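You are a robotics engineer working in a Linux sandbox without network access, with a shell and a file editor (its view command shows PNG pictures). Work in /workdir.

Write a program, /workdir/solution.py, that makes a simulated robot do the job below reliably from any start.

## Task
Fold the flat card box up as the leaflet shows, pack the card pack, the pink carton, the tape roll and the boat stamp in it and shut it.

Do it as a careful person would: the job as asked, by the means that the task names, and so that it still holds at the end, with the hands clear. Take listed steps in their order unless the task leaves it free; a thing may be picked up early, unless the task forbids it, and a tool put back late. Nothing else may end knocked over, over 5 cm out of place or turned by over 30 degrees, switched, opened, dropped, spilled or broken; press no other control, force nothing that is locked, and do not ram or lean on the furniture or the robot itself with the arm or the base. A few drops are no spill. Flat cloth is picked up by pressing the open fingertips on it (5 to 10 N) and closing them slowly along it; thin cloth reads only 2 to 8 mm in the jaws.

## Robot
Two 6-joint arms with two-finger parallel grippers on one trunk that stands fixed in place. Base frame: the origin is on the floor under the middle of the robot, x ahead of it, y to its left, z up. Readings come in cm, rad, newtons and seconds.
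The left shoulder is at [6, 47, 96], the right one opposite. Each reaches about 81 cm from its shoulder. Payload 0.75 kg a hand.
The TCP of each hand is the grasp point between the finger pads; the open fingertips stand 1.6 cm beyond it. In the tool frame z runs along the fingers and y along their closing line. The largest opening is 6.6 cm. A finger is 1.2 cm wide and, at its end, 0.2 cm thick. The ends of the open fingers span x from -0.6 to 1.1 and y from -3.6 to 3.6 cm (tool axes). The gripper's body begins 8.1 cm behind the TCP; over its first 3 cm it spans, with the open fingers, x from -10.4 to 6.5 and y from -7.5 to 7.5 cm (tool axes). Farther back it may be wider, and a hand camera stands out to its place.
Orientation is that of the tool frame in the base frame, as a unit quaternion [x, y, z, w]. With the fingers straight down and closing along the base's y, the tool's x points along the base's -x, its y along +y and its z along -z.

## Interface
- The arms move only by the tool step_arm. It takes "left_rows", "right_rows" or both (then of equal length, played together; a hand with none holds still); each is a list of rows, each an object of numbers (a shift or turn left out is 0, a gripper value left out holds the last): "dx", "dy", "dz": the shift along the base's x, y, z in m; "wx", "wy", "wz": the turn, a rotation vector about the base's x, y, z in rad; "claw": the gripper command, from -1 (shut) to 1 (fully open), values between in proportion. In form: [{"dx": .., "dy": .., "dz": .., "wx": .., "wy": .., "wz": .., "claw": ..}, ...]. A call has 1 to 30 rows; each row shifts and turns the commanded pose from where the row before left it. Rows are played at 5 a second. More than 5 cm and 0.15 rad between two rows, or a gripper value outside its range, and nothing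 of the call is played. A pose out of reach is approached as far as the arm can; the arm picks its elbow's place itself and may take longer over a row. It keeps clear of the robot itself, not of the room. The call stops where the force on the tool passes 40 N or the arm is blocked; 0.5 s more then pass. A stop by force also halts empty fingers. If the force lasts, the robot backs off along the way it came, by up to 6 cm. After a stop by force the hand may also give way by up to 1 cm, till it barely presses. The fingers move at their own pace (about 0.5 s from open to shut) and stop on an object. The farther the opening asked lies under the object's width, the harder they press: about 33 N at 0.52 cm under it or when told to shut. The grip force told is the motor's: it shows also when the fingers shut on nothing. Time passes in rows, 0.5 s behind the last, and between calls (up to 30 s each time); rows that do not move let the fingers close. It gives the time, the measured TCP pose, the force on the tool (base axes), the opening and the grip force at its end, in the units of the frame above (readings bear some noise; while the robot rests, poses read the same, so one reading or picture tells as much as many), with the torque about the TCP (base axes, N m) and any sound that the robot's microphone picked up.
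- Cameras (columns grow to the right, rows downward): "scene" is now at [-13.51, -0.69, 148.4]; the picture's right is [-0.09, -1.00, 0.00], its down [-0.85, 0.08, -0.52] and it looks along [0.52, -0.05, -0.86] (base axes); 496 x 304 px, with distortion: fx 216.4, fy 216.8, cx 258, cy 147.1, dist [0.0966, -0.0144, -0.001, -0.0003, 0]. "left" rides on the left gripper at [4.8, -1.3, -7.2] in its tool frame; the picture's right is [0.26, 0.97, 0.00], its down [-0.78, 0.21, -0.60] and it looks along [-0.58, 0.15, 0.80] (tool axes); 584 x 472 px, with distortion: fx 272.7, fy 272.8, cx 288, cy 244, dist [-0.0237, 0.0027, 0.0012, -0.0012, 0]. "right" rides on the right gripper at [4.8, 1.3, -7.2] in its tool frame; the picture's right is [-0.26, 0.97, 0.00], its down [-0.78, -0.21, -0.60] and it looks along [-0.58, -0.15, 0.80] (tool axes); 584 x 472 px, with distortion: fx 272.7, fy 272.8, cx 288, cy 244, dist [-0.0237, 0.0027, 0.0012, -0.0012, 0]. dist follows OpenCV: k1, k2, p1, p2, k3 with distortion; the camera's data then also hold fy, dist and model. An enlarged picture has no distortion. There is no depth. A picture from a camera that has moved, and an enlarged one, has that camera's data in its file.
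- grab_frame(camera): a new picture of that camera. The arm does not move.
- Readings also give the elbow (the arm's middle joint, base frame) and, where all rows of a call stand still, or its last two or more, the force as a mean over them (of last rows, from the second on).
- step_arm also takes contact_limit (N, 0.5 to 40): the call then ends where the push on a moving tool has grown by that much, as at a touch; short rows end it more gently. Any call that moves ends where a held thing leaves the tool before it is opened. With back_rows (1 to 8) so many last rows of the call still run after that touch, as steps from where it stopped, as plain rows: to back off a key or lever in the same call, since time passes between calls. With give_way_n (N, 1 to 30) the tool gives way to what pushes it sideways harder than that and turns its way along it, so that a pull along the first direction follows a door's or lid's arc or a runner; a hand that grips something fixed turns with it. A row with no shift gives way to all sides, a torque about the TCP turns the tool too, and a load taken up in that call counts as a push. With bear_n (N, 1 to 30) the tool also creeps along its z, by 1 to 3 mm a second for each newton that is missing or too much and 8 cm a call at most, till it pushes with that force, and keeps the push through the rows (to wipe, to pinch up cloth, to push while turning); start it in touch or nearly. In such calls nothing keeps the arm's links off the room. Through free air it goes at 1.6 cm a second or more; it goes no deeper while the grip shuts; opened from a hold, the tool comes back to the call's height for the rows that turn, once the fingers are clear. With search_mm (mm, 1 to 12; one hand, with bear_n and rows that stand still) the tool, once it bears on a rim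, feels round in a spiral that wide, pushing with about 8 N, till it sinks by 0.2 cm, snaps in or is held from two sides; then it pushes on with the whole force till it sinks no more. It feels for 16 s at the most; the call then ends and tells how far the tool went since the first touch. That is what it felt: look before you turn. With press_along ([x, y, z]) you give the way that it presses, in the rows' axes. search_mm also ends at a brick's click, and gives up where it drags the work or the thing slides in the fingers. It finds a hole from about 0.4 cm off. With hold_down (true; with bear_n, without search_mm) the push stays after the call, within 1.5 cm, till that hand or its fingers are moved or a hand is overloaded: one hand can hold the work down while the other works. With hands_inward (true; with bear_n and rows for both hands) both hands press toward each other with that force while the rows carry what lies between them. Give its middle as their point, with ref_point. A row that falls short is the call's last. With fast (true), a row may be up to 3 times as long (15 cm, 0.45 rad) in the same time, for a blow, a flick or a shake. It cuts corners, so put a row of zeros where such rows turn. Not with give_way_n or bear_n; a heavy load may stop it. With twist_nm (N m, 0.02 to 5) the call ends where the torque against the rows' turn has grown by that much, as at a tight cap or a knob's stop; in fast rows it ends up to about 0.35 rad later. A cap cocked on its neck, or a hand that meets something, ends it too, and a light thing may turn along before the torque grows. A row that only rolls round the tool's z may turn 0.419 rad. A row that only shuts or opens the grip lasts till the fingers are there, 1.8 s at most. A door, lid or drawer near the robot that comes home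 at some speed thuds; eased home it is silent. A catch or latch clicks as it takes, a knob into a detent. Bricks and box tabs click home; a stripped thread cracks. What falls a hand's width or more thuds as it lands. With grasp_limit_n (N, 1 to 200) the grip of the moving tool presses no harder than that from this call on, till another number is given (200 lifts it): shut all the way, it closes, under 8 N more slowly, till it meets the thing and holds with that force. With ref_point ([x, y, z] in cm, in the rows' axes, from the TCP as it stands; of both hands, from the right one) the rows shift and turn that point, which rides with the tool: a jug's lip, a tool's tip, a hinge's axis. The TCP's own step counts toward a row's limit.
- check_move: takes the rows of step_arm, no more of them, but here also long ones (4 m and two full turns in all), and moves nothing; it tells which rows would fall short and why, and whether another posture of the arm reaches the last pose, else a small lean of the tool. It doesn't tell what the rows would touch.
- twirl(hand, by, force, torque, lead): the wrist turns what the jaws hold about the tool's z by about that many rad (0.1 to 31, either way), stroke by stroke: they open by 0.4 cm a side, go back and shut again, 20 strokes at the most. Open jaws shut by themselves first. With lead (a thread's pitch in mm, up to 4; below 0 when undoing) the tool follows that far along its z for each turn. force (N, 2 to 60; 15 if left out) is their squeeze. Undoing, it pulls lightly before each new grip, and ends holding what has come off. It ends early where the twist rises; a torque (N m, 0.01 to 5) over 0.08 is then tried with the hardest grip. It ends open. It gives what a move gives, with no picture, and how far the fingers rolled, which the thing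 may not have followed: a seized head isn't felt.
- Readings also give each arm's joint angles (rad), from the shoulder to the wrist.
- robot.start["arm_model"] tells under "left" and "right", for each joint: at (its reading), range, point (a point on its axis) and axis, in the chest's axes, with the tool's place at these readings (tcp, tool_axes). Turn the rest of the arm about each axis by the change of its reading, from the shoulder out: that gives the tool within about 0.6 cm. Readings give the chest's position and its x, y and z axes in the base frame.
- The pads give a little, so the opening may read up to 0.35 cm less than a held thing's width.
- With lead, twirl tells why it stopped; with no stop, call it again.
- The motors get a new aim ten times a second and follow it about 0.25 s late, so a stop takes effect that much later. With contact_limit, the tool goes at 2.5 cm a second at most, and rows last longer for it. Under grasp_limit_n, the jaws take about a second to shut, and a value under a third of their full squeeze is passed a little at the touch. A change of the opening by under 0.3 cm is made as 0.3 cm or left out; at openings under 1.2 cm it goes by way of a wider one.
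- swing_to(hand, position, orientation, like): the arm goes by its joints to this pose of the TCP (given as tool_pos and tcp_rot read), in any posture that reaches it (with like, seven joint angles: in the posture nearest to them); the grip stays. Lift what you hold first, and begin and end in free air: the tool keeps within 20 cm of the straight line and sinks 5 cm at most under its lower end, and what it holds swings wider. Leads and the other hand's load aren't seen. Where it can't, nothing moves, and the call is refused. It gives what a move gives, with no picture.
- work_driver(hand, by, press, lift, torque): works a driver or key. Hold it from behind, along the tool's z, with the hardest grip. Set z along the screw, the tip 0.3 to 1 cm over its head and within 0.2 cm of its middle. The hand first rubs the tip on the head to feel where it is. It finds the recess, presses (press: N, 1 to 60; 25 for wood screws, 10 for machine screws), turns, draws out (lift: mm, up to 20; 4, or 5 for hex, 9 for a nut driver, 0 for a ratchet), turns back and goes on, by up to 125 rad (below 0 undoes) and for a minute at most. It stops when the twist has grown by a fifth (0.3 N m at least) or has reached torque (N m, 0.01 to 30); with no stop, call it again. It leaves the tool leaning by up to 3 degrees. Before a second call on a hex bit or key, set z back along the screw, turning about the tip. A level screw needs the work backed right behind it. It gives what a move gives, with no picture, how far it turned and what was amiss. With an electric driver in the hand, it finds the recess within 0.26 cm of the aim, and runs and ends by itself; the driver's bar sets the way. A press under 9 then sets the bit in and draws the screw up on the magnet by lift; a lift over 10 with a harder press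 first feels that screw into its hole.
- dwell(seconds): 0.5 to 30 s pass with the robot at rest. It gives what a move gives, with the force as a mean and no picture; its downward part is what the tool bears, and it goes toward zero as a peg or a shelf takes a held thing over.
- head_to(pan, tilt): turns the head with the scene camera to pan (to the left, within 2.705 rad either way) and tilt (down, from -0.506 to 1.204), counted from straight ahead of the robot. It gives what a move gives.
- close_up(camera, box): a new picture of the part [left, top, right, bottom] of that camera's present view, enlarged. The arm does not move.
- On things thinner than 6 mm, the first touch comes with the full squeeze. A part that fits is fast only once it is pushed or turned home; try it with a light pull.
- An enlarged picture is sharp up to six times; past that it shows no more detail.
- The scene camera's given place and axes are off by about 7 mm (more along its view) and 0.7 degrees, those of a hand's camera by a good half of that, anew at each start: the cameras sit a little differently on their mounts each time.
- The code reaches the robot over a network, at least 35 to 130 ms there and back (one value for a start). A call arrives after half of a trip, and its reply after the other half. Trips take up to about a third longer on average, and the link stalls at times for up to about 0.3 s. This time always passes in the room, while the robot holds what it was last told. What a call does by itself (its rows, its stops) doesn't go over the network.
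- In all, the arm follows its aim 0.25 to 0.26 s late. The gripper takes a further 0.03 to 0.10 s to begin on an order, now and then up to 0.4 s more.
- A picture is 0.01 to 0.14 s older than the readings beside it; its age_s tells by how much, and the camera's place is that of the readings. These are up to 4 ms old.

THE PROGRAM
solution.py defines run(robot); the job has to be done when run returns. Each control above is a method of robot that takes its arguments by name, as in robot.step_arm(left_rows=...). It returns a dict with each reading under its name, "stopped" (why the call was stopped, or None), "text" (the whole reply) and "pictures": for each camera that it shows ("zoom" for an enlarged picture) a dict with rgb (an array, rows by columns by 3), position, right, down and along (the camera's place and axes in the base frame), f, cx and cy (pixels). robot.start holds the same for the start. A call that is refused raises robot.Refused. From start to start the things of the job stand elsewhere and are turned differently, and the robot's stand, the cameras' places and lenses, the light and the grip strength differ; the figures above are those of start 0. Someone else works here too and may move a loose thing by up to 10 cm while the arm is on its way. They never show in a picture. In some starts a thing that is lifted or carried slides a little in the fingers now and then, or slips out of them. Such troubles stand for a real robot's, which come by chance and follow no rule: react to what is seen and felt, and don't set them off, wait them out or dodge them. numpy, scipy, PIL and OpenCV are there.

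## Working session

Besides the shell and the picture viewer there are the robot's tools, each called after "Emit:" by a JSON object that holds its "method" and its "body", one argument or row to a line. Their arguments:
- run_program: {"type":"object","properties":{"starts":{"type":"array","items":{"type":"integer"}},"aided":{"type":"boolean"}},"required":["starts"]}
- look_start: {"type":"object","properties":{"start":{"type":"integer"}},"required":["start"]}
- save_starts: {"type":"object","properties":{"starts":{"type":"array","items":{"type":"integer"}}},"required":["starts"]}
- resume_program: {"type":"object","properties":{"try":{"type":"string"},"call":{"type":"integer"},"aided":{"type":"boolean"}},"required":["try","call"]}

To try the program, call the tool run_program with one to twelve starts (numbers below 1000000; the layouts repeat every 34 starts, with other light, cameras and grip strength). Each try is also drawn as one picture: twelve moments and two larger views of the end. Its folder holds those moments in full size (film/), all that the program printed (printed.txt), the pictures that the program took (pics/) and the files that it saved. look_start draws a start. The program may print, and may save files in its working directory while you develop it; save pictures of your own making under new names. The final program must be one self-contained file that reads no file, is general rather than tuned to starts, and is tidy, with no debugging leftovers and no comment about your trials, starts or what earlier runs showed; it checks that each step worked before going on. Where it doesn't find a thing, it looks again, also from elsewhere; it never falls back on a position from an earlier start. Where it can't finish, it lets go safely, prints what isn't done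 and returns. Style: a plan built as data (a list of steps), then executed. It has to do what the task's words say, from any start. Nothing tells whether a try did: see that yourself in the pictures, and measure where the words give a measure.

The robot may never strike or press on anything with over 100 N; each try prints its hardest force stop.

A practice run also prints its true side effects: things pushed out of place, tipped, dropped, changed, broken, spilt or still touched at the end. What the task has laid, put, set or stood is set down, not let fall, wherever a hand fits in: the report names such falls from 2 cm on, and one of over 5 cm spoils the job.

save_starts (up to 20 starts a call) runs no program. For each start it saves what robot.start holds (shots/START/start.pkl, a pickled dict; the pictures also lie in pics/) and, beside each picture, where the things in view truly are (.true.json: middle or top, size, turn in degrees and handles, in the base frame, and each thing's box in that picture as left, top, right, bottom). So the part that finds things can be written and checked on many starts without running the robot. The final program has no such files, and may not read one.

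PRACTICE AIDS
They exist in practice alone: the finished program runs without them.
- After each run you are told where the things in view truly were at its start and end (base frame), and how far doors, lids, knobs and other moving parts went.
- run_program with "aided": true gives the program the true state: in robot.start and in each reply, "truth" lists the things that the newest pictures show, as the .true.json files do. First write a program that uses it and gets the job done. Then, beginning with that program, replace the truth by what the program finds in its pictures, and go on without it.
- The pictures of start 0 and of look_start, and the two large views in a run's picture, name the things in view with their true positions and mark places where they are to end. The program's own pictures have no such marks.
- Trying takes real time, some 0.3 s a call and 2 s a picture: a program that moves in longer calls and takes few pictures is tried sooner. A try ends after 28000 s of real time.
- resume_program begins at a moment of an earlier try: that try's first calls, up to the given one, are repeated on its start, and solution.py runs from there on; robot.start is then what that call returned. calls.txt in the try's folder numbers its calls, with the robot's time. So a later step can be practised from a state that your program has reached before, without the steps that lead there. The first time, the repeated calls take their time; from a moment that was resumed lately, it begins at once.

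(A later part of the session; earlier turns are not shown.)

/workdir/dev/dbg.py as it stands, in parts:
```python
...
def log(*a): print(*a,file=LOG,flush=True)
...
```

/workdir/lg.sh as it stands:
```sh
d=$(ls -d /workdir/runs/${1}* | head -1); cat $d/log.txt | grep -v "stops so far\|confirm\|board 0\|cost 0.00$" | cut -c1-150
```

```bash
cd /workdir; cat dev/fold.py dev/moves.py dev/plan.py
```

```text
# ---------------------------------------------------------------- strokes: the poses of a hand, given the box

def grip_pose(box, name, along, reach, width, skew, flip, off=0.0):
    """Jaws about a panel, the tips `reach` from its crease and `off` to its outer side."""
    c, out, normal = box.hinge(name)
    axis = cross(out, normal)
    F = about(axis, box.angles[name])
    R = F @ about(normal, skew) @ frame(-out, normal * flip)
    return at(c + axis * along + F @ (out * reach - normal * off), R, width)


def backed(pose, by):
    return shifted(pose, -by * pose[1][:, 2])


def pin_stroke(box, name):
    def make(u, v, tilt, toward, spin):
        return [at(box.point(name, u, v, CARD / 2), leaning(heading(spin), heading(toward) * tilt))]
    return make


def pin_settings(spots):
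    leans = [(0, 0)] + [(tilt, toward) for tilt in (15, 30) for toward in range(0, 360, 45)]
    return [(cost + tilt / 150, (u, v, tilt, toward, spin))
            for cost, u, v in spots for tilt, toward in leans for spin in range(0, 360, 45)]


def skews(limit, step=10):
    return [(abs(skew) / 100, (skew, flip)) for skew in range(-limit, limit + 1, step) for flip in (1, -1)]


def start_stroke(box):
    """Take the overhanging right front ear in the jaws and turn the right side up by it."""
    def make(skew, flip):
        def pose(angle, width, off=0.0):
            return grip_pose(box.folded({"right side": angle}), "right side", 9.0, 1.6, width, skew, flip, off)
        return [backed(pose(45, 6, 2), 4), pose(45, 6, 2), pose(45, 2.5, 0.6), pose(45, 0)] + \
               [pose(angle, 0) for angle in (60, 75, 90, 100, 85, 70, 52)] + [pose(52, 3), backed(pose(52, 3), 5)]
    return make


def wall_stroke(name, along, boxes, reach=2.0):
    """Take a wall in the jaws, lead it through these states of the box and let go."""
    def make(skew, flip):
        def pose(box, width):
            low = np.clip((75 - box.angles[name]) / 25, 0, 1)
            return grip_pose(box, name, along, reach, width, skew, flip, -0.33 if name == "front wall" else -0.22 * low * width)
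        return [backed(pose(boxes[0], 3), 4), pose(boxes[0], 3)] + [pose(box, 0) for box in boxes] + \
               [pose(boxes[-1], 2), backed(pose(boxes[-1], 2), 5)]
    return make


def hinged(box, name, by):
    """The box with that panel left where it is and all the rest turned up about its crease."""
    c, out, normal = box.hinge(name)
    F = about(cross(out, normal), -by)
    return Box(c + F @ (box.middle - c), F @ box.axes, dict(box.angles, **{name: box.angles[name] + by}))


def press_stroke(box, name, length):
    """One finger pad pushes a raised panel over, and its tip lays it flat."""
    c, out, normal = box.hinge(name)
    axis, start = cross(out, normal), box.angles[name] - 8

    def make(along, first, last, skew, flip):
        def pose(angle):
            lean = np.interp(angle, [45, 110], [first, last])
            L, F = about(axis, -lean), about(axis, angle)
            way = L @ -normal if angle < 90 - lean else F @ -out
            edge = c + axis * along + F @ (out * length - normal * CARD / 2)
            point = edge + way * min(np.interp(angle, [40, 70], [1.3, 0.9]), (edge[2] - TABLE - 0.45) / max(0.1, -way[2]))
            return at(point, L @ about(out, skew) @ frame(-normal, out * flip), 4.0, flip)
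        poses = [pose(angle) for angle in np.linspace(start, 136, int((136 - start) / 12) + 2)]
        return [shifted(poses[0], out * 1.2)] + poses
    return make


def ear_stroke(box, name):
    """One fingertip drags an ear round, low down so that the side wall stays up; then the jaws pinch the two together."""
    crease, out = PANELS[name][1:3]
    inward, out, up = box.axes @ (-np.sign(crease[0]), 0, 0), box.axes @ out, box.axes[:, 2]
    foot, radius = box.point("floor", np.sign(crease[0]) * HALF_U, crease[1]), 4.1 if "front" in name else 3.4
    spin = cross(out, inward)

    def make(skew, last, flip):
        def pose(angle):
            late, F = np.interp(angle, [48, 90], [0, 1]), about(spin, np.clip(angle, -25, 25))
            R = leaning(inward * flip, (1 - late) * F @ (skew * out - 31 * inward) + late * (skew * out - last * inward))
            width = np.interp(angle, [45, 90], [0, 6])
            height = max(np.interp(angle, [0, 90], [1.1, 1.5]), 1.1 + width * flip * R[2, 1])
            return at(foot + radius * about(spin, angle) @ out + up * height, R, width, flip)
        first = min(box.angles[name], 100) - 30
        poses = [pose(angle) for angle in np.linspace(first, 130, int((130 - first) / 15) + 2)]
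        return poses + [at(foot - out * 3.0 + inward * 0.3 + up * 1.6, poses[-1][1], width) for width in (3.5, 0.0)]
    return make


FRONT = ("front wall", "wall top", "inner wall")
# The wall's top is buckled before the wall stands up, or the wall would push the ears in under the inner wall.
ROLL = np.array([(12, 8, 6), (18, 24, 9), (25, 42, 12), (38, 52, 13), (53, 57, 13), (67, 60, 13), (79, 64, 13), (84, 74, 13),
                 (87, 84, 14), (88, 85, 19), (88, 86, 30), (88, 88, 42), (88, 88, 54)])


def roll_stroke(box):
    """One finger lifts the front wall and rolls its inner part over; then the jaws pinch the two together, low down."""
    U, V, W = box.axes.T
    now, foot = np.array([box.angles[name] for name in FRONT]), box.point("floor", 0, -HALF_V)

    def make(u, first, last, skew, flip):
        def pose(angles):
            total, bent = sum(angles), box.folded(dict(zip(FRONT, angles)))
            lean = np.interp(total, [26, 55, 85, 120, 160, 190], [first, 22, 27, 27, last, 0])
            R = about(U, lean) @ about(V, skew) @ frame(-W, V * flip)
            inset = np.interp(total, [150, 192, 204, 218, 230], [1.5, 1.3, 1.1, 0.7, 0.3])
            point = bent.point("inner wall", u, -15.85, -CARD / 2)
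            if total < 110 - lean:      # the card's edge lies on the finger's slanting back
                point += 1.5 * R[:, 2] - 0.5 * flip * R[:, 1]
            else:
                point += inset * bent.place("inner wall")[0][:, 1]
            return at(point, R, np.interp(total, [120, 170, 186, 192, 204, 218, 230], [0, 5.6, 5.2, 4.0, 3.9, 3.75, 3.45]), flip)

        def span(wall, width):
            """The jaws span a wall that is rolled already, the outer finger on its face."""
            R = about(U, 20) @ about(V, skew) @ frame(-W, V * flip)
            return at(box.folded({"front wall": wall}).point("front wall", u, -HALF_V - 3.1, -CARD / 2), R, width, -flip)

        if now[1] + now[2] > 85:
            wide = shifted(span(now[0], OPEN), -V * 1.2)
            poses = [backed(wide, 4), wide] + [span(angle, OPEN) for angle in np.linspace(now[0], 88, 3)]
            poses += [backed(span(88, OPEN), 0.3), backed(span(88, 3.9), 0.3)] + [pose(angles) for angles in ROLL[-3:]]
        else:
            poses = [pose(now)] + [pose(np.maximum(angles, now * (1, 1, 0))) for angles in ROLL if sum(angles) > sum(now) + 8]
            poses.insert(0, shifted(poses[0], -V * 2.5))
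        return poses + [at(box.point("floor", u, v, 0.5), poses[-1][1], width) for v, width in ((-5.5, 3.0), (-5.95, 2.0), (-6.35, 0.0))]
    return make


def click_stroke(box):
    """The lower fingertip of the slightly open jaws comes down on the front wall's top."""
    def make(u, tilt, toward, spin):
        R = leaning(heading(box.yaw + spin), heading(box.yaw + toward) * tilt)
        return [at(box.point("floor", u, -6.45, WALL + 0.35), R, 1.2, -np.sign(R[2, 1]))]
    return make


def tipped(box, by):
    """The box tipped forward over the foot of its front wall."""
    F, foot = about(box.axes[:, 0], by), box.point("floor", 0, -HALF_V)
    return Box(foot + F @ (box.middle - foot), F @ box.axes, box.angles)


def lift_stroke(box, first):
    """Take the raised lid's end in the jaws and stand the back wall up by it, pulling so that the lid stays straight."""
    def make(along, skew, flip):
        def pose(angle, width, pull=0.0):
            return grip_pose(box.folded({"back wall": angle, "lid": 0}), "lid", along, 10.3 + pull, width, skew, flip)
        return [backed(pose(first, OPEN), 9), pose(first, OPEN), pose(first + 4, 0)] + \
               [pose(angle, 0, 0.7) for angle in (first + 10, 75, 88, 99)] + [pose(angle, 0, 0.3) for angle in (80, 65, 50)] + \
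               [pose(50, 3), backed(pose(50, 3), 7)]
    return make


def bend_stroke(box, name, last):
    """Take a wing or the flap of the lid in the jaws, turn it about its crease and let it spring back."""
    def make(along, skew, flip, lid):
        def pose(angle, width):
            back = box.angles["back wall"] + lid * np.clip(angle / last, 0, 1)
            return grip_pose(box.folded({name: angle, "back wall": back}), name, along, 1.8, width, skew, flip)
        first, rest = box.angles[name], 0.565 * last - 2
        return [backed(pose(first, 4), 6), pose(first, 4)] + [pose(angle, 0) for angle in np.linspace(first, last, 8)] + \
               [pose(angle, 0) for angle in np.linspace(last, rest, 4)[1:]] + [pose(rest, 2), backed(pose(rest, 2), 6)]
    return make


def pinch_stroke(box, name):
    """One finger lies behind the lid, the other on the rim of a wing or the flap: shutting, they crease it sharply."""
    def make(along, skew, flip, behind, upright):
        lift = max(0, upright - box.angles["back wall"] - box.angles["lid"])

        def pose(angle, wider, raised=1.0):
            c, out, normal = box.folded({key: box.angles[key] + raised * lift / 2 for key in ("back wall", "lid")}).hinge(name)
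            axis = cross(out, normal)
            back = c + axis * along - out * behind - normal * CARD / 2
            span = c + axis * along + about(axis, angle) @ (out * 3.45 - normal * CARD / 2) - back
            tilt = np.degrees(np.arctan2(span @ out, span @ normal)) - 8 * np.cos(np.radians(skew))
            F = about(axis, -max(0, tilt - (1 - raised) * lift * (name == "lid flap")))
            R, width = F @ about(normal, skew) @ frame(-out, normal * flip), np.clip(span @ F @ normal + wider, 0, OPEN)
            return at(back - F @ normal * max(0, wider) / 2 * (1 - raised * (lift > 0)), R, width, -flip)
        first = box.angles[name]
        last = pose(175, -1)
        return [backed(pose(first, 1.4, 0), 6), pose(first, 1.4, 0), pose(first, 1.0, 0.5), pose(first, 0.6)] + \
               [pose(angle, -0.3) for angle in np.linspace(first + 5, 160, 7)] + [last, last] + \
               [pose(angle, 0) for angle in (160, 145, 130, 115, 100)] + [pose(90, 1.2, 0.5), backed(pose(90, 1.2, 0.5), 6)]
    return make


TUCK = [(63, 60), (64, 76), (65, 92), (66, 104), (68, 112), (72, 112), (76, 110)]


def shut_stroke(box):
    """The shut fingers push the lid up and over. Then the jaws open: one finger stays on the lid, one backs the back wall."""
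    U, V, W = box.axes.T
    back, lid = box.angles["back wall"], box.angles["lid"]

    def make(u, skew, flip):
        def axes(lean):
            return about(U, -lean) @ frame(-W, V * flip) @ about((0, 1, 0), skew)

        def push(back, lid, off=0.0):
            total = back + lid
            bent, v = box.folded({"back wall": back, "lid": lid}), 10.98 + np.interp(total, [70, 110], [10.3, 7.5])
            point = bent.point("lid", u, v, -np.interp(total, [45, 75], [1.3, 0.2]) - off)
            return at(point, axes(np.interp(total, [110, 150], [50, 15])))

        def straddle(lid, behind=CARD / 2, below=0.9):
            slope = np.radians(90 - lid)
            lean = slope + np.arcsin((CARD / 2 - behind * np.sin(slope) + below * np.cos(slope)) / OPEN)
            return at(box.point("floor", u, HALF_V + behind, WALL - below), axes(np.degrees(lean)), OPEN, flip)

        totals = [total for total in range(50, 151, 10) if total > back + lid + 4]
        backs = np.interp(totals, [back + lid, 115, 130], [back, 80, 90])
        first = push(back, lid, 1.2)
        return [backed(first, 6), first] + [push(b, total - b) for b, total in zip(backs, totals)] + \
               [straddle(62, 0.9, -1.5), straddle(62, 1.0, 0.7)] + [straddle(lid) for lid, _ in TUCK + [(80, 0), (86, 0)]]
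    return make


def tuck_stroke(box):
    """The fingertips first bear on the front wall's top, then push the flap in behind it."""
    U, V, W = box.axes.T

    def make(u, lean, skew, flip):
        R = about(U, lean) @ about(V, skew) @ frame(-W, V * flip)

        def pose(lid, flap, off=0.0):
            bent = box.folded({"back wall": 90, "lid": lid, "lid flap": max(flap, box.angles["lid flap"])})
            return at(bent.point("lid flap", u, 25.5, -CARD / 2 - 0.1 - off), R)
        hold = at(box.point("floor", u, -6.25, WALL + CARD / 2), R, 1.2, flip)
        return [hold, backed(hold, 5), pose(*TUCK[0], 1.5)] + [pose(*angles) for angles in TUCK]
    return make


# ---------------------------------------------------------------- plain moves

PARK = {"left": np.array([29.0, 37.0, 96.0]), "right": np.array([28.0, -33.0, 96.0])}
WORK = np.array([35.0, 5.0, TABLE])      # the middle of the place where both hands reach


def natural(hand, point, spin=0.0, more=0.0):
    """Tool axes that lean toward the shoulder only as far as the reach needs, and so many degrees more."""
    back = (hand.arm.shoulder - point) * (1, 1, 0)
    lean = np.clip((np.linalg.norm(back) - 55) * 2.6 + more, 0, 45)
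    return leaning(about(UP, spin) @ cross(back, UP), unit(back) * lean)


def park(bot):
    """Both hands go out of the scene camera's way and turn their own cameras to the work, the higher one first."""
    for hand in sorted(bot.hands, key=lambda hand: -hand.pose[0][2]):
        place = PARK[hand.side]
        away = unit((place - WORK) * (1, 1, 0))
        if np.linalg.norm(hand.pose[0] - place) > 3:
            travel(hand, (place, leaning(cross(away, UP), away * 36), OPEN), bot.box)


def lead(hand, way, step=0.8, free=False):
    """Follow the poses; where the opening changes much, the hand waits for its fingers."""
    poses, width = [], hand.aim[2]
    for pose in way:
        poses += [pose] * (3 if abs(pose[2] - width) > 1.4 else 1)
        width = pose[2]
    if hand.move(poses, step, 0.08, free):
        raise Trouble(f"the {hand.side} hand was stopped")


def seize(hand, way):
    """Follow the poses, the last of which shuts the jaws on card."""
    lead(hand, way)
    if not 0.1 < hand.opening < 1.3:
        raise Trouble(f"the card isn't in the {hand.side} hand's jaws")


def nudge(hand, pose, rows=1):
    """Go to a pose while the jaws work on card, which may slip in them or keep the arm from going all the way."""
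    for _ in range(3):
        stopped = hand.move([pose] * (3 if abs(pose[2] - hand.aim[2]) > 1.4 else rows), 0.9, 0.08)
        if not stopped:
            break
        if "held thing" not in stopped and "out of reach" not in stopped:
            raise Trouble(f"the {hand.side} hand was stopped")


def knead(hand, way, rows=2):
    """Follow the poses one by one, each from where the hand has truly got to."""
    for pose in way:
        nudge(hand, pose, rows)
        hand.resume()


def urge(hand, way, most=0.07):
    """Follow the poses against a resistance: the command runs ahead by what the hand falls short."""
    for pose in way:
        for _ in range(3):
            nudge(hand, pose)
            hand.push = np.clip(hand.push + 0.8 * (hand.arm.joints(*pose[:2]) - hand.q), -most, most)
            if np.linalg.norm(hand.pose[0] - pose[0]) < 0.45:
                break


def urge_both(bot, lefts, rights, most=0.07):
    """As `urge`, for the two hands at once."""
    for goals in zip(lefts, rights):
        goals = dict(zip((bot.left, bot.right), goals))
        for _ in range(3):
            stopped = bot.step({hand: hand.rows(between([hand.aim, goal], 0.6, 0.06)) for hand, goal in goals.items()})
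            if stopped and "held thing" not in stopped:
                raise Trouble("the hands were stopped")
            for hand, goal in goals.items():
                hand.push = np.clip(hand.push + 0.8 * (hand.arm.joints(*goal[:2]) - hand.q), -most, most)
            if all(np.linalg.norm(hand.pose[0] - goal[0]) < 0.3 for hand, goal in goals.items()):
                break


def ease(hand):
    """Take the push out of the command."""
    hand.push, hand.aim = np.zeros(6), (*hand.pose, hand.aim[2])


def settle(hand, pose):
    for _ in range(4):
        lead(hand, [pose], 1.0, True)
        if np.linalg.norm(hand.pose[0] - pose[0]) < 0.15:
            break


def hover(hand, pose, box, height=6.0):
    travel(hand, hand.arm.reined(shifted(pose, UP * height)), box)


def alight(hand, pose):
    lead(hand, [shifted(pose, UP * 2)], 3.0, True)
    settle(hand, pose)


def bear(hand, newtons, direction=-UP, **options):
    """Creep on till the fingertips push that hard in this direction."""
    beyond = hand.arm.give(hand.q, direction * (newtons + 3))
    hand.bot.step({hand: STILL * 10}, bear_n=newtons, press_along=unit(beyond).tolist(), **options)
    hand.command = (hand.command[0] + beyond, hand.command[1])


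def pin(hand, pose, newtons=14):
    """From above the pose, set the fingertips down and keep them pushing."""
    alight(hand, shifted(pose, UP * 0.6))
    bear(hand, newtons, hold_down=True)


def rise(hand, by=7.0, way=None):
    """Draw the hand off; card that has been caught on a finger may slip from it."""
    p, R = hand.pose
    way = unit(UP - R[:, 2]) if way is None else way
    poses = [(p + way * d, R, hand.aim[2]) for d in (0.1, 0.5, 1.2)] + [hand.arm.reined((p + way * by, R, hand.aim[2]))]
    if hand.move(poses, 3.0, 0.08, True):
        lead(hand, poses[-1:], 3.0, True)


def draw(bot, ways, newtons):
    """The hands bear on what lies under them and draw it over the table along their ways."""
    for hand, way in ways.items():
        alight(hand, shifted(way[0], UP * 0.6))

    def play(rows):
        if bot.step(rows, bear_n=newtons, press_along=[0, 0, -1]):
            raise Trouble("the hands were stopped")

    play(dict.fromkeys(ways, STILL * 8))
    offs = {hand: hand.pose[0] - way[0][0] for hand, way in ways.items()}
    for first in (1, -1):
        play({hand: hand.rows([shifted(pose, offs[hand]) for pose in way[first:]]) for hand, way in ways.items()})
    for hand in ways:
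        rise(hand)


def let_go(bot):
    """Whatever the hands are at: open them a little and draw them up and back, gripping ones first."""
    for hand in sorted(bot.hands, key=lambda hand: -hand.opening):
        p, R = hand.pose
        if p[2] < TABLE + 21:
            ease(hand)
            width, way = min(OPEN, hand.opening + 3), unit(UP - 2 * R[:, 2])
            for pose in [(p, R, width)] * 2 + [(p + way, R, width)] + [hand.arm.reined((p + way * d, R, width)) for d in (4, 8)]:
                with suppress(Trouble):
                    hand.move([pose, pose], 1.5)


# ---------------------------------------------------------------- choosing and reaching poses

CHOSE = []  # dbg
FINGERS = 8                 # the first spheres of an arm are those of its fingers


def leaning(closing, lean=(0, 0, 0)):
    """Tool axes: fingers down, then the wrist leant along `lean`, whose length is in degrees."""
    R, degrees = frame(-UP, closing), np.linalg.norm(lean)
    return about(cross(UP, lean), degrees) @ R if degrees > 1e-6 else R


def at(point, R, width=0.0, finger=0):
    """The pose that has the fingertips' middle, or with finger = 1 or -1 that fingertip, at the point."""
    return point - R @ (0, finger * width / 2, TIP), R, width


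def shifted(pose, shift):
    return pose[0] + shift, pose[1], pose[2]


def gap_to_dots(balls, dots):
    return cdist(balls[:, :3], dots).min(1) - balls[:, 3]


def crowding(balls, others):
    gaps = cdist(balls[:, :3], others[:, :3]) - balls[:, 3:] - others[:, 3]
    return max(0.0, 1 - (gaps.min() - 1.0) / 3.0)


class Keep:
    """Points of the box to keep off: all of them with the gripper's body, those that stand up with the fingers too.

    The fingers may touch the panels named in `worked`.
    """

    def __init__(self, boxes, worked=(), goods=()):
        self.body = np.vstack([box.dots() for box in boxes if box] + [NOWHERE])
        rest = np.vstack([box.dots([name]) for box in boxes if box for name in PANELS if name not in worked] + [NOWHERE])
        self.fingers = np.vstack([rest[rest[:, 2] > TABLE + 2.2]] + [good.dots() for good in goods])


def off_deck(balls):
    return (np.hypot(np.maximum(0, balls[:, 0] - DECK_X), np.maximum(0, balls[:, 2] - DECK_Z)) - balls[:, 3]).min()


def strain(hand, pose, keep, aloft=False):
    """How cramped a pose is (0 is free, 1 touches the room, the box or a joint's end), and the arm's spheres."""
    bot = hand.bot
    q = hand.arm.joints(*pose[:2])
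    balls = hand.arm.balls(q, pose[2])
    z, r, deck = balls[:, 2], balls[:, 3], off_deck(balls) - 1.0
    if deck < 5:
        deck = min(deck, off_deck(hand.motors.balls(q, pose[2])) - 1.9)   # the robot's own guard goes by the motors
    body = slice(0 if aloft else FINGERS, None)
    beside = np.maximum(0, bot.edge - balls[:, :3] @ bot.inward)
    gaps = [(hand.arm.slack(q), 0.3),
            (deck, 1.6),
            ((np.hypot(beside, np.maximum(0, z - TABLE)) - r)[body].min() - 0.3, 1.5),
            (gap_to_dots(balls[body], bot.things).min() - 0.5, 2.0),
            (gap_to_dots(balls[body], keep.body).min(), 1.5),
            (gap_to_dots(balls[:FINGERS], keep.fingers).min(), 1.2)]
    hand.why = int(np.argmax([1 - gap / wanted for gap, wanted in gaps]))  # dbg
    return max(max(0.0, 1 - gap / wanted) for gap, wanted in gaps), balls


def rate(hand, make, settings, keep):
    """The workable settings of a stroke, best first: (cost, setting, spheres swept).

    `settings` holds pairs of an extra cost and the arguments with which `make` gives the stroke's poses.
    """
    rated = []
    why = [0] * 7  # dbg
    for extra, setting in settings:
        worst, swept, q0 = 0.0, [], None
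        for pose in make(*setting):
            q = hand.arm.joints(*pose[:2])
            cramped, balls = strain(hand, pose, keep)
            worst, q0 = max(worst, cramped, 0 if q0 is None else np.abs(q - q0).max() - 1.2), q
            swept.append(balls)
            if worst >= 1:
                why[hand.why if cramped >= 1 else 6] += 1  # dbg
                break
        else:
            rated.append((extra + worst ** 2, setting, np.vstack(swept)))
    if not rated: CHOSE[:] = 'none fits', hand.side, why  # dbg
    return sorted(rated, key=lambda r: r[0])


def best_pair(firsts, seconds):
    """The least cost, and the settings for it, at which two hands can work and keep apart."""
    best, least = None, np.inf
    for a in firsts:
        for b in seconds:
            if a[0] + b[0] >= least:
                break
            crowded = crowding(a[2], b[2])
            if crowded < 1 and a[0] + b[0] + crowded ** 2 < least:
                best, least = (a[1], b[1]), a[0] + b[0] + crowded ** 2
                parts = (a[0], b[0], crowded)  # dbg
    if best is None:
        raise Trouble("there is no room for the hands")
    CHOSE[:] = np.array(parts), best  # dbg
    return least, *best


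def choose(hand, make, settings, keep):
    """The best setting of a stroke while the other hand stays where it is."""
    return best_pair(rate(hand, make, settings, keep), [(0, None, hand.bot.other(hand).balls)])[1]


def travel(hand, goal, box):
    """Through free air to the goal, by the shortest of a few routes that keeps clear."""
    arm, width = hand.arm, goal[2]
    q0, q1 = arm.joints(*hand.aim[:2]), arm.joints(*goal[:2])

    def raised(q, by):
        return q + by * np.array([0, 1, -0.3 * (q[2] > 0.6), 0, 0, 0])

    def drawn_in(q):
        return np.r_[q[0], 1.7, 2.0, 0, 1.25, (q0[5] + q1[5]) / 2]

    routes = [[]] + [[raised(q0, by), raised(q1, by)] for by in (0.1, 0.2, 0.35)]
    routes += [[raised(q0, by), drawn_in(q0), drawn_in(q1), raised(q1, by)] for by in (0.1, 0.3)]
    if abs(q1[0] - q0[0]) > 0.9:
        routes = routes[-2:]
    best, least = None, np.inf
    others, keep = hand.bot.other(hand).balls, Keep([box])

    def cramped(pose):
        own, balls = strain(hand, pose, keep, aloft=True)
        return max(own, crowding(balls, others))

    floor = max(0.3, *(cramped((*arm.pose(q), width)) for q in (q0, q1)))
    for route in routes:
        stops, poses = [q0] + route + [q1], []
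        for a, b in zip(stops, stops[1:]):
            n = int(max(1, np.abs(b - a) @ [1, 0.7, 0.7, 0.7, 0.7, 0.7] / 0.13, abs(b[0] - a[0]) / 0.07))
            poses += [(*arm.pose(a + (b - a) * t), width) for t in np.arange(1, n + 1) / n]
        worst = max(map(cramped, poses))
        if worst < least:
            best, least = poses, worst
        if worst <= floor + 0.1:
            break
    if least > max(1.0, floor + 0.1):
        raise Trouble(f"the {hand.side} hand finds no free way")
    if hand.play_rows(best, True):
        raise Trouble(f"the {hand.side} hand met something on its way")


def leeway(bot, box):
    """How far (cm) the box is from the deck, from the other things, and from tipping off the table."""
    dots = box.dots()
    raised = dots[dots[:, 2] > TABLE + 2.6]
    return min(raised[:, 0].min(initial=99) - DECK_X - 0.3, cdist(dots[:, :2], bot.things[:, :2]).min() - 0.8,
               box.middle @ bot.inward - bot.edge - 4)


def fitted_in(bot, box):
    """The box shifted as little as will give it room."""
    shifts = sorted((np.array([x, y, 0.0]) for x in range(-5, 6) for y in range(-5, 8)), key=np.linalg.norm)
    best, least = None, np.inf
    for shift in shifts:
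        if np.linalg.norm(shift) >= least:
            break
        moved = Box(box.middle + shift, box.axes, box.angles)
        cost = np.linalg.norm(shift) + 8 * max(0, 1.0 - leeway(bot, moved))
        if cost < least:
            best, least = moved, cost
    return best


def passage(bot, box, middle, yaw):
    """States of the box on a clear way over the table to that place."""
    spin = wrapped(yaw - box.yaw)
    count = int(max(abs(spin) / 12, np.linalg.norm(middle - box.middle) / 4)) + 1
    return [box] + [fitted_in(bot, box.moved(box.middle + (middle - box.middle) * t, box.yaw + spin * t))
                    for t in np.arange(1, count + 1) / count]
```

View /workdir/runs/074_start13/film.png

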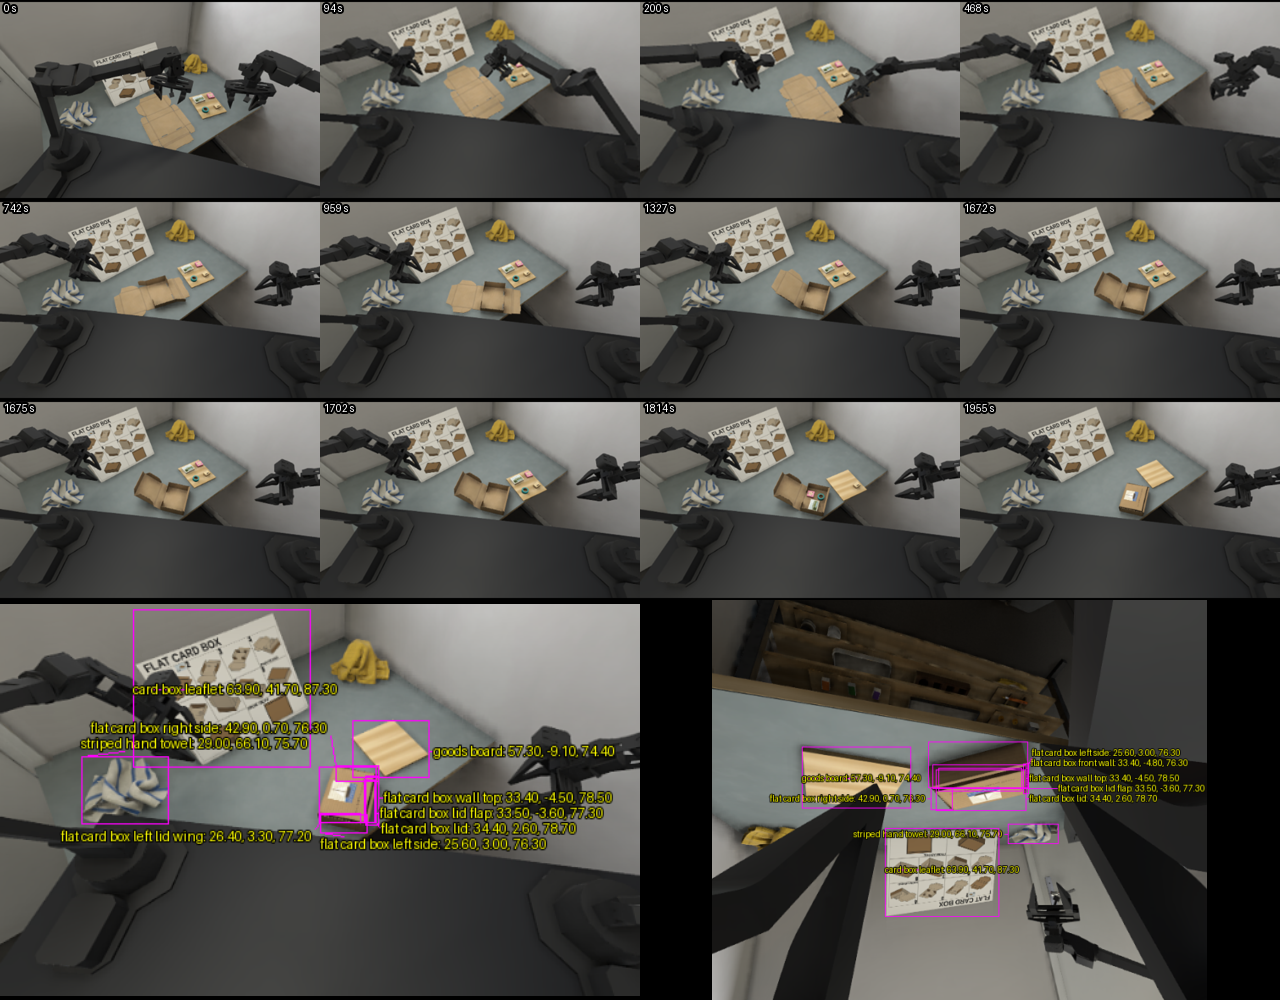

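```bash
cd /workdir; cp -r dev dev_074; ./lg.sh 074_start1/ ; ls runs/074_start1
```

```text
calls.txt
data.pkl
film
film.png
log.txt
pics
printed.txt
solution.pycat: /workdir/runs/074_start1/calls.txt/log.txt: Not a directory
```

```bash
cd /workdir; cat > lg.sh <<'E'
d=/workdir/runs/$1; [ -d $d ] || d=$(ls -d /workdir/runs/${1}* | head -1); cat $d/log.txt | grep -v "stops so far\|confirm\|board 0\|cost 0.00$" | cut -c1-${2:-150}
E
./lg.sh 074_start1
```

```text
   blank [36.13 11.76 74.14] -44.1469382213641 0.8371313326883671
   calib 11 10 [1.76 0.21 0.79]
   calib 16 16 [0.02 0.01 0.04]
   calib 16 16 [0.   0.   0.01]
STEP lift the right side 53
  bring [29.23  2.91] -51 cost 0.02
  look 77 0.68 [29.  3.] -51 err [0.6 0.1] 1 rs:2 ls:3
   cost 0.02 [0.   0.02 0.04] ((0, 1), (-6, 4, 0, 0, 135))
  look 102 0.73 [28.9  3.3] -51 err [0.6 0.1] 1 rs:48
STEP lift the left side 102
  bring [32.51  5.59] -49 cost 0.30
   carry right 0.11 3 3
  look 115 0.71 [31.5  6. ] -49 err [0.6 0.2] 1 rs:48 ls:2
   cost 0.30 [0.2 0.1 0. ] ((-20, 1), (-10.4, 4, 15, 45, 180))
  look 139 0.71 [30.8  6.1] -47 err [0.6 0.1] 1 rs:48 ls:22
STEP stand up the right side 139
  bring [36.02  7.06] -54 cost 0.18
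   carry right 0.16 3 3
  look 155 0.71 [34.4  7.6] -52 err [0.6 0.2] 1 rs:48 ls:21
   cost 0.18 [0.08 0.1  0.  ] ((3, 30, 25, 0, -1), (-3, 4, 15, 90, 135))
  look 192 0.74 [34.2  7.7] -53 err [0.6 0.2] 1 rs:82 rfe:-31 rbe:-31 ls:22
STEP stand up the left side 192
   cost 0.43 [0.33 0.1  0.  ] ((3, 15, 10, 15, 1), (3, -4, 15, 270, 45))
  look 226 0.76 [34.3  7.6] -53 err [0.6 0.2] 1 rs:83 ls:81 lfe:-20 lbe:-24
STEP fold in the right front ear 226
   cost 0.06 [0.01 0.05 0.  ] ((0, 0, 1), (-5, 10, 0, 0, 90))
  look 261 0.76 [34.2  7.7] -53 err [0.6 0.2] 1 rs:84 rfe:89 ls:81
STEP fold in the left back ear 261
   cost 0.35 [0.3  0.05 0.  ] ((30, 0, -1), (5, -10, 0, 0, 0))
  look 319 0.75 [34.   7.7] -52 err [0.5 0.2] 1 rs:83 ls:79 lbe:93
STEP fold in the left front ear 319
  bring [37.01 10.97] 42 cost 0.48
   carry left 0.63 2 9
  look 334 0.75 [35.1  8.2] -43 err [0.6 0.2] 1 rs:83 ls:81
  bring [37.01 10.97] 42 cost 0.48
   carry left 0.76 9 9
  look 351 0.77 [36.2 11.3] 39 err [0.5 0.2] 1 rs:84 ls:80
   cost 0.53 [0.48 0.05 0.  ] ((-10, 0, 1), (5, 10, 0, 0, 45))
  look 400 0.76 [35.7 11.1] 38 err [0.5 0.2] 1 rs:83 ls:79 lfe:92
STEP fold in the right back ear 400
   cost 0.12 [0.   0.12 0.  ] ((0, 0, -1), (-5, -14, 0, 0, 0))
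  look 435 0.75 [35.6 11.1] 38 err [0.5 0.3] 1 rs:84 rbe:94 ls:79
STEP roll the front wall and lock its tabs 435
  bring [34.34  1.73] -21 cost 0.67
   carry left 0.36 5 6
  look 450 0.74 [34.9  4. ] -7 err [0.5 0.2] 1 rs:84 ls:79
  bring [34.34  1.73] -21 cost 0.67
   carry right 0.39 3 3
  look 464 0.73 [34.4  2.5] -19 err [0.6 0.3] 0 rs:84 ls:78
   cost 0.68 [0.05 0.37 0.5 ] ((0, 40, 0, 20, 1), (-4, 0, 30, 90, 180))
   STOP 510 stopped in row 2 (right hand): the force on the tool passed its limit at 41 N (the reading
  TROUBLE the right hand was stopped
  look 527 0.74 [34.   2.8] -17 err [0.6 0.3] 1 fw:50 wt:42(31) iw:7(17) rs:84 ls:82
STEP roll the front wall and lock its tabs 527
   cost 1.37 [0.43 0.39 0.74] ((0, 40, 0, 10, 1), (-4, 0, 30, 90, 180))
  TROUBLE there is no room for the hands
  look 588 0.75 [34.2  5. ] -17 err [0.6 0.3] 1 fw:51 wt:22(31) iw:77(65) rs:84 ls:82
STEP roll the front wall and lock its tabs 588
  bring [34.34  1.73] -21 cost 0.67
   carry right 0.30 2 2
  look 603 0.74 [34.7  2.4] -21 err [0.6 0.3] 1 wt:22(31) iw:77(65) rs:84 ls:81
   cost 0.66 [0.05 0.35 0.5 ] ((0, 40, 0, 20, 1), (-4, 0, 30, 90, 180))
   STOP 631 stopped in row 1 (right hand): the held thing left the tool; the commanded pose is now the
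   STOP 633 stopped in row 2 (right hand): the held thing left the tool; the commanded pose is now the
   SOUND 658 heard: click, click
  TROUBLE the left hand finds no free way
  look 679 0.71 [34.9  2.3] -19 err [0.6 0.2] 0 
STEP raise the back wall 679
   cost 0.37 [0.31 0.06 0.  ] ((30, 1), (-3, 0, -1))
  look 710 0.69 [34.7  2.4] -18 err [0.6 0.2] 1 bw:35 lid:2
STEP bend the left lid wing 710
   cost 0.40 [0.3 0.1 0. ] ((1.7, -75, -1, 20), (-3, 2, 15, 225, 45))
  look 742 0.66 [35.   2.3] -16 err [0.6 0.2] 1 bw:39 lid:5 llw:65
STEP bend the right lid wing 742
   cost 0.45 [0.35 0.1  0.  ] ((-1.7, 75, -1, 20), (-3, 2, 15, 225, 45))
  look 780 0.64 [34.7  1.9] -16 err [0.6 0.2] 1 bw:36 lid:1 rlw:66
STEP crease the left lid wing 780
   cost 0.26 [0.16 0.1  0.  ] ((1.7, -70, 1, 3.2, 0), (-3, 2, 15, 225, 45))
   STOP 800 stopped in row 3 (left hand): the held thing left the tool; the commanded pose is now the 
   STOP 804 stopped in row 3 (left hand): the held thing left the tool; the commanded pose is now the 
  look 823 0.66 [34.6  2. ] -16 err [0.6 0.2] 1 bw:37 lid:0 llw:101(97)
STEP crease the right lid wing 823
   cost 0.26 [0.16 0.1  0.  ] ((-1.7, 70, -1, 3.2, 0), (-3, 2, 15, 225, 45))
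   STOP 843 stopped in row 2 (left hand): the held thing left the tool; the commanded pose is now the 
  look 868 0.68 [34.3  1.9] -14 err [0.6 0.2] 1 bw:33 lid:10 rlw:96
STEP bend the lid flap 868
   cost 0.40 [0.2  0.2  0.01] ((3, 0, -1, -20), (-3, -2, 15, 180, 45))
  look 903 0.69 [34.2  1.6] -14 err [0.6 0.1] 1 bw:21 lid:11 flap:59
STEP draw the board with the goods nearer 903
   good 907 card pack 0.98 [59.9 -3.5 74.9] 318 err [0.7 0.5 0. ] 1
   good 909 pink carton 0.94 [66.2 -9.9 74.9] 309 err [0.8 0.6 0. ] 3
   good 911 tape roll 0.85 [52.7 -9.8 74.9] 0 err [0.7 0.4 0. ] -43
   good 913 boat stamp 0.96 [ 58.7 -15.9  74.9] 324 err [0.9 0.5 0. ] 1
   drag [-11.  -7.   0.] [0.67 0.   0.  ] ((3.5, 1.5, 6, -4, 0), None)
  look 928 0.68 [34.2  1.7] -14 err [0.6 0.2] 1 
STEP pack the card pack 928
   good 930 card pack 0.98 [ 48.8 -10.7  74.9] 318 err [0.8 0.3 0. ] 0
   options [(0.07, 'right', (90, 0, 1, 0))] -1.1234372407442592
   good 934 card pack 0.65 [ 48.5 -11.   74.9] 306 err [ 0.5 -0.   0. ] -12
   good 934 card pack 0.85 [ 48.7 -10.8  74.9] 318 err [0.7 0.2 0. ] 0
   good 953 card pack 0.97 [30.9  2.5 74.3] 346 err [ 0.5  0.1 -0. ] 1
   good 953 card pack 0.79 [30.9  2.5 74.3] 349 err [ 0.5  0.1 -0. ] 4
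  look 958 0.69 [34.2  1.7] -14 err [0.6 0.2] 1 
STEP pack the pink carton 958
   good 960 pink carton 0.95 [ 55.2 -17.   74.9] 309 err [1.  0.4 0. ] 2
   options [(0.2, 'right', (0, 20, -1, 0))] 0.38278175629795896
   good 963 pink carton 0.86 [ 55.  -17.   74.9] 309 err [0.8 0.4 0. ] 2
   good 963 pink carton 0.25 [ 53.7 -15.6  74.9] 321 err [-0.5  1.8  0. ] 14
   good 985 pink carton 0.88 [37.6  3.9 74.3] 346 err [ 0.5  0.2 -0. ] 2
   good 985 pink carton 0.24 [36.5  4.2 74.3] 346 err [-0.6  0.5 -0. ] 2
  look 989 0.68 [34.   1.6] -15 err [0.6 0.1] 0 
STEP pack the tape roll 989
   good 992 tape roll 0.87 [ 41.7 -17.   74.9] 0 err [0.9 0.2 0. ] -44
   options [(0.01, 'right', (0, 0, -1, 0))] -10.666234728599107
   good 995 tape roll 0.81 [ 41.6 -17.   74.9] 0 err [0.8 0.2 0. ] -44
   good 995 tape roll 0.87 [ 41.6 -17.   74.9] 0 err [0.8 0.2 0. ] -44
   good 1016 tape roll 0.84 [36.7 -1.6 74.3] -15 err [ 0.7  0.2 -0. ] -44
   good 1016 tape roll 0.49 [36.5 -1.6 74.3] -15 err [ 0.5  0.2 -0. ] -44
  look 1021 0.68 [34.   1.6] -15 err [0.6 0.1] 0 
STEP pack the boat stamp 1021
   good 1023 boat stamp 0.96 [ 47.7 -23.1  74.9] 324 err [1.  0.2 0. ] 0
   options [(0.2, 'right', (0, 10, -1, 0))] -9.210147581422298
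   good 1026 boat stamp 0.92 [ 47.5 -23.   74.9] 327 err [0.8 0.3 0. ] 3
   good 1026 boat stamp -0.02 [ 49.1 -21.7  74.9] 336 err [2.4 1.6 0. ] 12
   good 1046 boat stamp 0.94 [33.   6.4 74.3] 342 err [0.5 0.1 0. ] 0
   good 1046 boat stamp 0.20 [31.6  5.6 74.3] 336 err [-0.9 -0.7  0. ] -6
  look 1051 0.68 [34.   1.6] -15 err [0.6 0.1] 0 
STEP put the board back 1051
   drag [11.25  7.5   0.  ] [0.06 0.   0.  ] ((0, 0, 6, 3, 0), None)
  look 1067 0.69 [34.1  1.6] -15 err [0.7 0.1] 0 
STEP shut the lid 1067
   cost 0.21 [0.   0.19 0.15] ((0, 0, 1), (2, 45, 15, 1))
  look 1121 0.80 [33.8  0.8] -11 err [0.6 0.2] 1 wt:84(76) bw:87 lid:90 flap:86
STEP press the lid home 1121
  look 1135 0.74 [33.6  0.5] -12 err [0.5 0.1] 1 wt:84(76) bw:87 lid:94
end 2569 cpu 214 {'step_arm': (873, 2031), 'head_to': (1, 1), 'grab_frame': (179, 188), 'close_up': (82, 59)}
```

```bash
cd /workdir; for s in 2 11 14; do echo == $s; ./lg.sh 074_start$s | sed -n '/STEP fold in the right back/,$p'; done
```

```text
== 2
STEP fold in the right back ear 379
  bring [36.71 10.42] 40 cost 0.15
   carry left 0.00 3 3
  look 392 0.77 [37.2 10.9] 42 err [0.4 0.3] -1 rs:84 ls:77
   cost 0.15 [0.   0.15 0.  ] ((0, 0, -1), (-5, -10, 15, 225, 0))
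  look 427 0.76 [37.1 10.9] 43 err [0.3 0.3] -0 rs:84 rbe:93 ls:77
STEP roll the front wall and lock its tabs 427
  bring [36.55 -0.53] -23 cost 0.51
   carry left 0.39 5 7
  look 441 0.76 [36.  4.] 1 err [0.3 0.3] -0 rs:84 ls:78
  look 445 0.76 [36.  4.] 1 err [0.3 0.3] -0 rs:84 ls:78
  bring [36.55 -0.53] -23 cost 0.51
   carry right 0.60 3 3
  look 460 0.75 [36.1 -0.5] -20 err [0.4 0.3] -0 rs:84 ls:78
   cost 0.52 [0.06 0.21 0.5 ] ((0, 40, 0, 20, 1), (-4, 0, 30, 90, 180))
   STOP 501 stopped in row 1 (right hand): the force on the tool passed its limit at 47 N (the reading
  TROUBLE the right hand was stopped
  look 518 0.74 [35.5 -0.3] -20 err [0.4 0.3] -1 fw:50 wt:53(40) iw:-1(13) rs:84 ls:82
STEP roll the front wall and lock its tabs 518
  bring [34.8   1.25] -23 cost 1.21
   carry right 0.15 2 2
  look 534 0.74 [35.2  0.6] -22 err [0.4 0.3] -0 wt:53(40) iw:-1(13) rs:84 ls:82
   cost 1.20 [0.4  0.23 0.75] ((0, 40, 0, 10, 1), (-4, 0, 30, 90, 180))
   STOP 557 stopped in row 2 (right hand): the held thing left the tool; the commanded pose is now the
   STOP 558 stopped in row 1 (right hand): the held thing left the tool; the commanded pose is now the
   KEY 568 left hand out of reach, approached as fa row 4 (row 4: the arm would meet the robot's body; short by 0.0 cm and 0.0 rad)
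   STOP 569 stopped in row 2 (left hand): the arm was blocked (hand on something outside); the command
   SOUND 569 heard: click, click
  TROUBLE the right hand was stopped
   STOP 570 stopped in row 1 (left hand): the arm was blocked (hand on something outside); the command
   STOP 571 stopped in row 1 (left hand): the arm was blocked (hand on something outside); the command
   STOP 572 stopped in row 1 (left hand): the arm was blocked (hand on something outside); the command
  look 586 0.70 [34.5  0.2] -22 err [0.4 0.3] -0 fw:87 wt:88 iw:102(94) rs:91 ls:90
STEP roll the front wall and lock its tabs 586
   cost 0.53 [0.03 0.25 0.5 ] ((0, 40, 0, 20, 1), (-4, 0, 30, 90, 180))
  TROUBLE the left hand finds no free way
  look 652 0.71 [34.9  0.1] -23 err [0.4 0.2] -1 fw:86 wt:105(91) iw:84 rs:92 ls:90
STEP roll the front wall and lock its tabs 652
   cost 0.53 [0.04 0.25 0.5 ] ((0, 40, 0, 20, 1), (-4, 0, 30, 90, 180))
  TROUBLE the left hand finds no free way
  look 721 0.73 [34.2  0.4] -23 err [0.3 0.3] 0 fw:79(89) wt:92 iw:98(87) rs:92 ls:92
end 1635 cpu 153 {'step_arm': (566, 1255), 'head_to': (1, 1), 'grab_frame': (111, 113), 'close_up': (43, 28)}
== 11
STEP fold in the right back ear 512
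  bring [37.05 10.18] 41 cost 0.15
   carry left 0.00 2 2
  look 525 0.77 [37.6 10.3] 40 err [-0.1 -0. ] 0 rs:84 ls:80
   cost 0.15 [0.   0.15 0.  ] ((0, 0, -1), (-5, -10, 15, 225, 0))
  look 567 0.76 [37.3 10.2] 41 err [-0.2  0.1] 0 rs:85 rbe:96 ls:80
STEP roll the front wall and lock its tabs 567
  bring [35.99 -0.78] -22 cost 0.59
   carry left 0.35 5 7
  look 581 0.77 [33.6  3.3] -1 err [-0.2  0.1] -1 rs:84 ls:80
  look 585 0.77 [33.6  3.3] -1 err [-0.2  0.1] -1 rs:84 ls:80
  bring [35.99 -0.78] -22 cost 0.59
   carry right 0.37 3 3
  look 603 0.75 [35.8 -0.4] -20 err [-0.1  0.1] -0 rs:84 ls:80
   cost 0.60 [0.06 0.3  0.5 ] ((0, 40, 0, 20, 1), (-4, 0, 30, 90, 180))
   STOP 651 stopped in row 2 (right hand): the force on the tool passed its limit at 42 N (the reading
  TROUBLE the right hand was stopped
  look 668 0.69 [36.5  0.7] -15 err [-0.2  0.1] -0 fw:53 wt:58(32) iw:8 rs:84 ls:81
STEP roll the front wall and lock its tabs 668
  bring [38.47 -0.42] -34 cost 0.90
   carry left 0.17 3 3
  look 683 0.65 [38.5 -0.7] -31 err [-0.1  0. ] -1 wt:58(32) rs:83 ls:81
  bring [35.99 -0.78] -22 cost 1.00
   carry right 0.13 2 2
  look 698 0.68 [36.7 -0.7] -25 err [-0.1  0.1] -0 wt:58(32) rs:84 ls:81
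   cost 0.98 [0.47 0.26 0.5 ] ((0, 40, 0, 20, 1), (-4, 0, 30, 90, 180))
   STOP 733 stopped in row 1 (right hand): the held thing left the tool; the commanded pose is now the
  look 752 0.70 [36.5 -1. ] -25 err [-0.1  0.1] 0 fw:52 wt:34(25) iw:62(69) rs:84 ls:81
STEP roll the front wall and lock its tabs 752
   cost 0.57 [0.06 0.26 0.5 ] ((0, 40, 0, 20, 1), (-4, 0, 30, 90, 180))
   STOP 779 stopped in row 2 (right hand): the held thing left the tool; the commanded pose is now the
  TROUBLE the left hand finds no free way
  look 824 0.74 [36.6 -2.2] -25 err [-0.1  0.1] -1 fw:54 wt:47(42) iw:66(70) rs:83 ls:83
STEP roll the front wall and lock its tabs 824
  bring [38.47 -0.42] -34 cost 0.48
   carry left 0.00 2 2
  look 840 0.74 [38.2 -1.1] -32 err [-0.1  0.1] -0 rs:84 ls:83
   cost 0.52 [0.06 0.22 0.5 ] ((0, 40, 0, 20, 1), (-4, 0, 30, 90, 180))
  look 887 0.59 [39.5 -2.4] -33 err [0. 0.] -0 TILT 3 fw:61(55) wt:21(34) iw:61(71) rs:76(82) ls:79
end 2216 cpu 280 {'step_arm': (670, 1643), 'head_to': (1, 1), 'grab_frame': (155, 177), 'close_up': (61, 43)}
== 14
STEP fold in the right back ear 419
  bring [37.03 10.58] 42 cost 0.15
   carry left 0.00 2 2
  look 432 0.77 [37.5 11. ] 42 err [0.2 0.1] 0 rs:82 ls:77
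   cost 0.15 [0.   0.15 0.  ] ((0, 0, -1), (-5, -10, 15, 225, 0))
  look 472 0.76 [37.3 11. ] 43 err [0.1 0.1] 1 rs:82 rbe:93 ls:77
STEP roll the front wall and lock its tabs 472
  bring [36.07 -0.39] -22 cost 0.62
   carry left 0.45 5 7
  look 487 0.72 [36.8  3.9] 3 err [0.1 0.1] -0 rs:82 ls:77
  look 491 0.73 [36.8  3.9] 3 err [0.1 0.1] -0 rs:82 ls:77
  bring [36.07 -0.39] -22 cost 0.62
   carry left 0.80 2 4
  look 508 0.71 [36.6  2.7] -4 err [0.2 0.1] 0 rs:82 ls:77
  bring [36.07 -0.39] -22 cost 0.62
   carry right 0.51 3 3
  look 524 0.73 [36.4 -0.1] -20 err [0.2 0.1] 0 rs:82 ls:78
   cost 0.62 [0.11 0.26 0.5 ] ((0, 40, 0, 20, 1), (-4, 0, 30, 90, 180))
   STOP 550 stopped in row 1 (right hand): the force on the tool passed its limit at 40 N (the reading
  TROUBLE the right hand was stopped
  look 567 0.66 [36.5  1.1] -16 err [0.2 0.2] -0 fw:51 wt:92(35) iw:7(1) rs:82 ls:80
STEP roll the front wall and lock its tabs 567
  bring [34.28  1.36] -22 cost 0.73
   carry right 0.26 2 2
  look 582 0.64 [35.1  1.3] -21 err [0.2 0.1] 1 wt:92(35) rs:83 ls:80
   cost 0.68 [0.11 0.32 0.5 ] ((0, 40, 0, 20, 1), (-4, 0, 30, 90, 180))
   STOP 601 stopped in row 4 (right hand): the held thing left the tool; the commanded pose is now the
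   STOP 621 stopped in row 1 (right hand): the force on the tool passed its limit at 40 N (the reading
  TROUBLE the right hand was stopped
  look 638 0.69 [34.8  1.6] -19 err [0.3 0.1] -0 fw:52 wt:30 iw:-1 rs:82 ls:79
STEP roll the front wall and lock its tabs 638
   cost 1.30 [0.4  0.34 0.74] ((0, 40, 0, 10, 1), (-4, 0, 30, 90, 180))
   KEY 681 left hand out of reach, approached as fa row 9 (row 9: the arm would meet the robot's body; short by 0.0 cm and 0.0 rad)
   STOP 682 stopped in row 3 (left hand): the arm was blocked (hand on something outside); the command
   SOUND 682 heard: click, click
  TROUBLE the right hand was stopped
   STOP 684 stopped in row 1 (left hand): the arm was blocked (hand on something outside); the command
   STOP 685 stopped in row 1 (left hand): the arm was blocked (hand on something outside); the command
   STOP 686 stopped in row 1 (left hand): the arm was blocked (hand on something outside); the command
   STOP 687 stopped in row 1 (left hand): the arm was blocked (hand on something outside); the command
  look 699 0.73 [34.   0.7] -24 err [0.2 0.2] 0 fw:78(89) wt:91(85) iw:81(94) rs:91 ls:90
STEP roll the front wall and lock its tabs 699
  bring [38.54 -0.02] -34 cost 0.45
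   carry left 0.07 3 3
  look 716 0.69 [38.6 -0.3] -33 err [0.3 0.2] 0 fw:78(89) iw:81(94) rs:91 ls:90
   cost 0.47 [0.04 0.21 0.47] ((0, 40, 0, 20, 1), (-4, 0, 30, 90, 225))
  look 780 0.69 [38.8 -0.5] -33 err [0.3 0.1] 0 fw:86 wt:113(90) iw:74(89) rs:92 ls:90
end 1951 cpu 240 {'step_arm': (590, 1410), 'head_to': (1, 1), 'grab_frame': (136, 147), 'close_up': (53, 36)}
```

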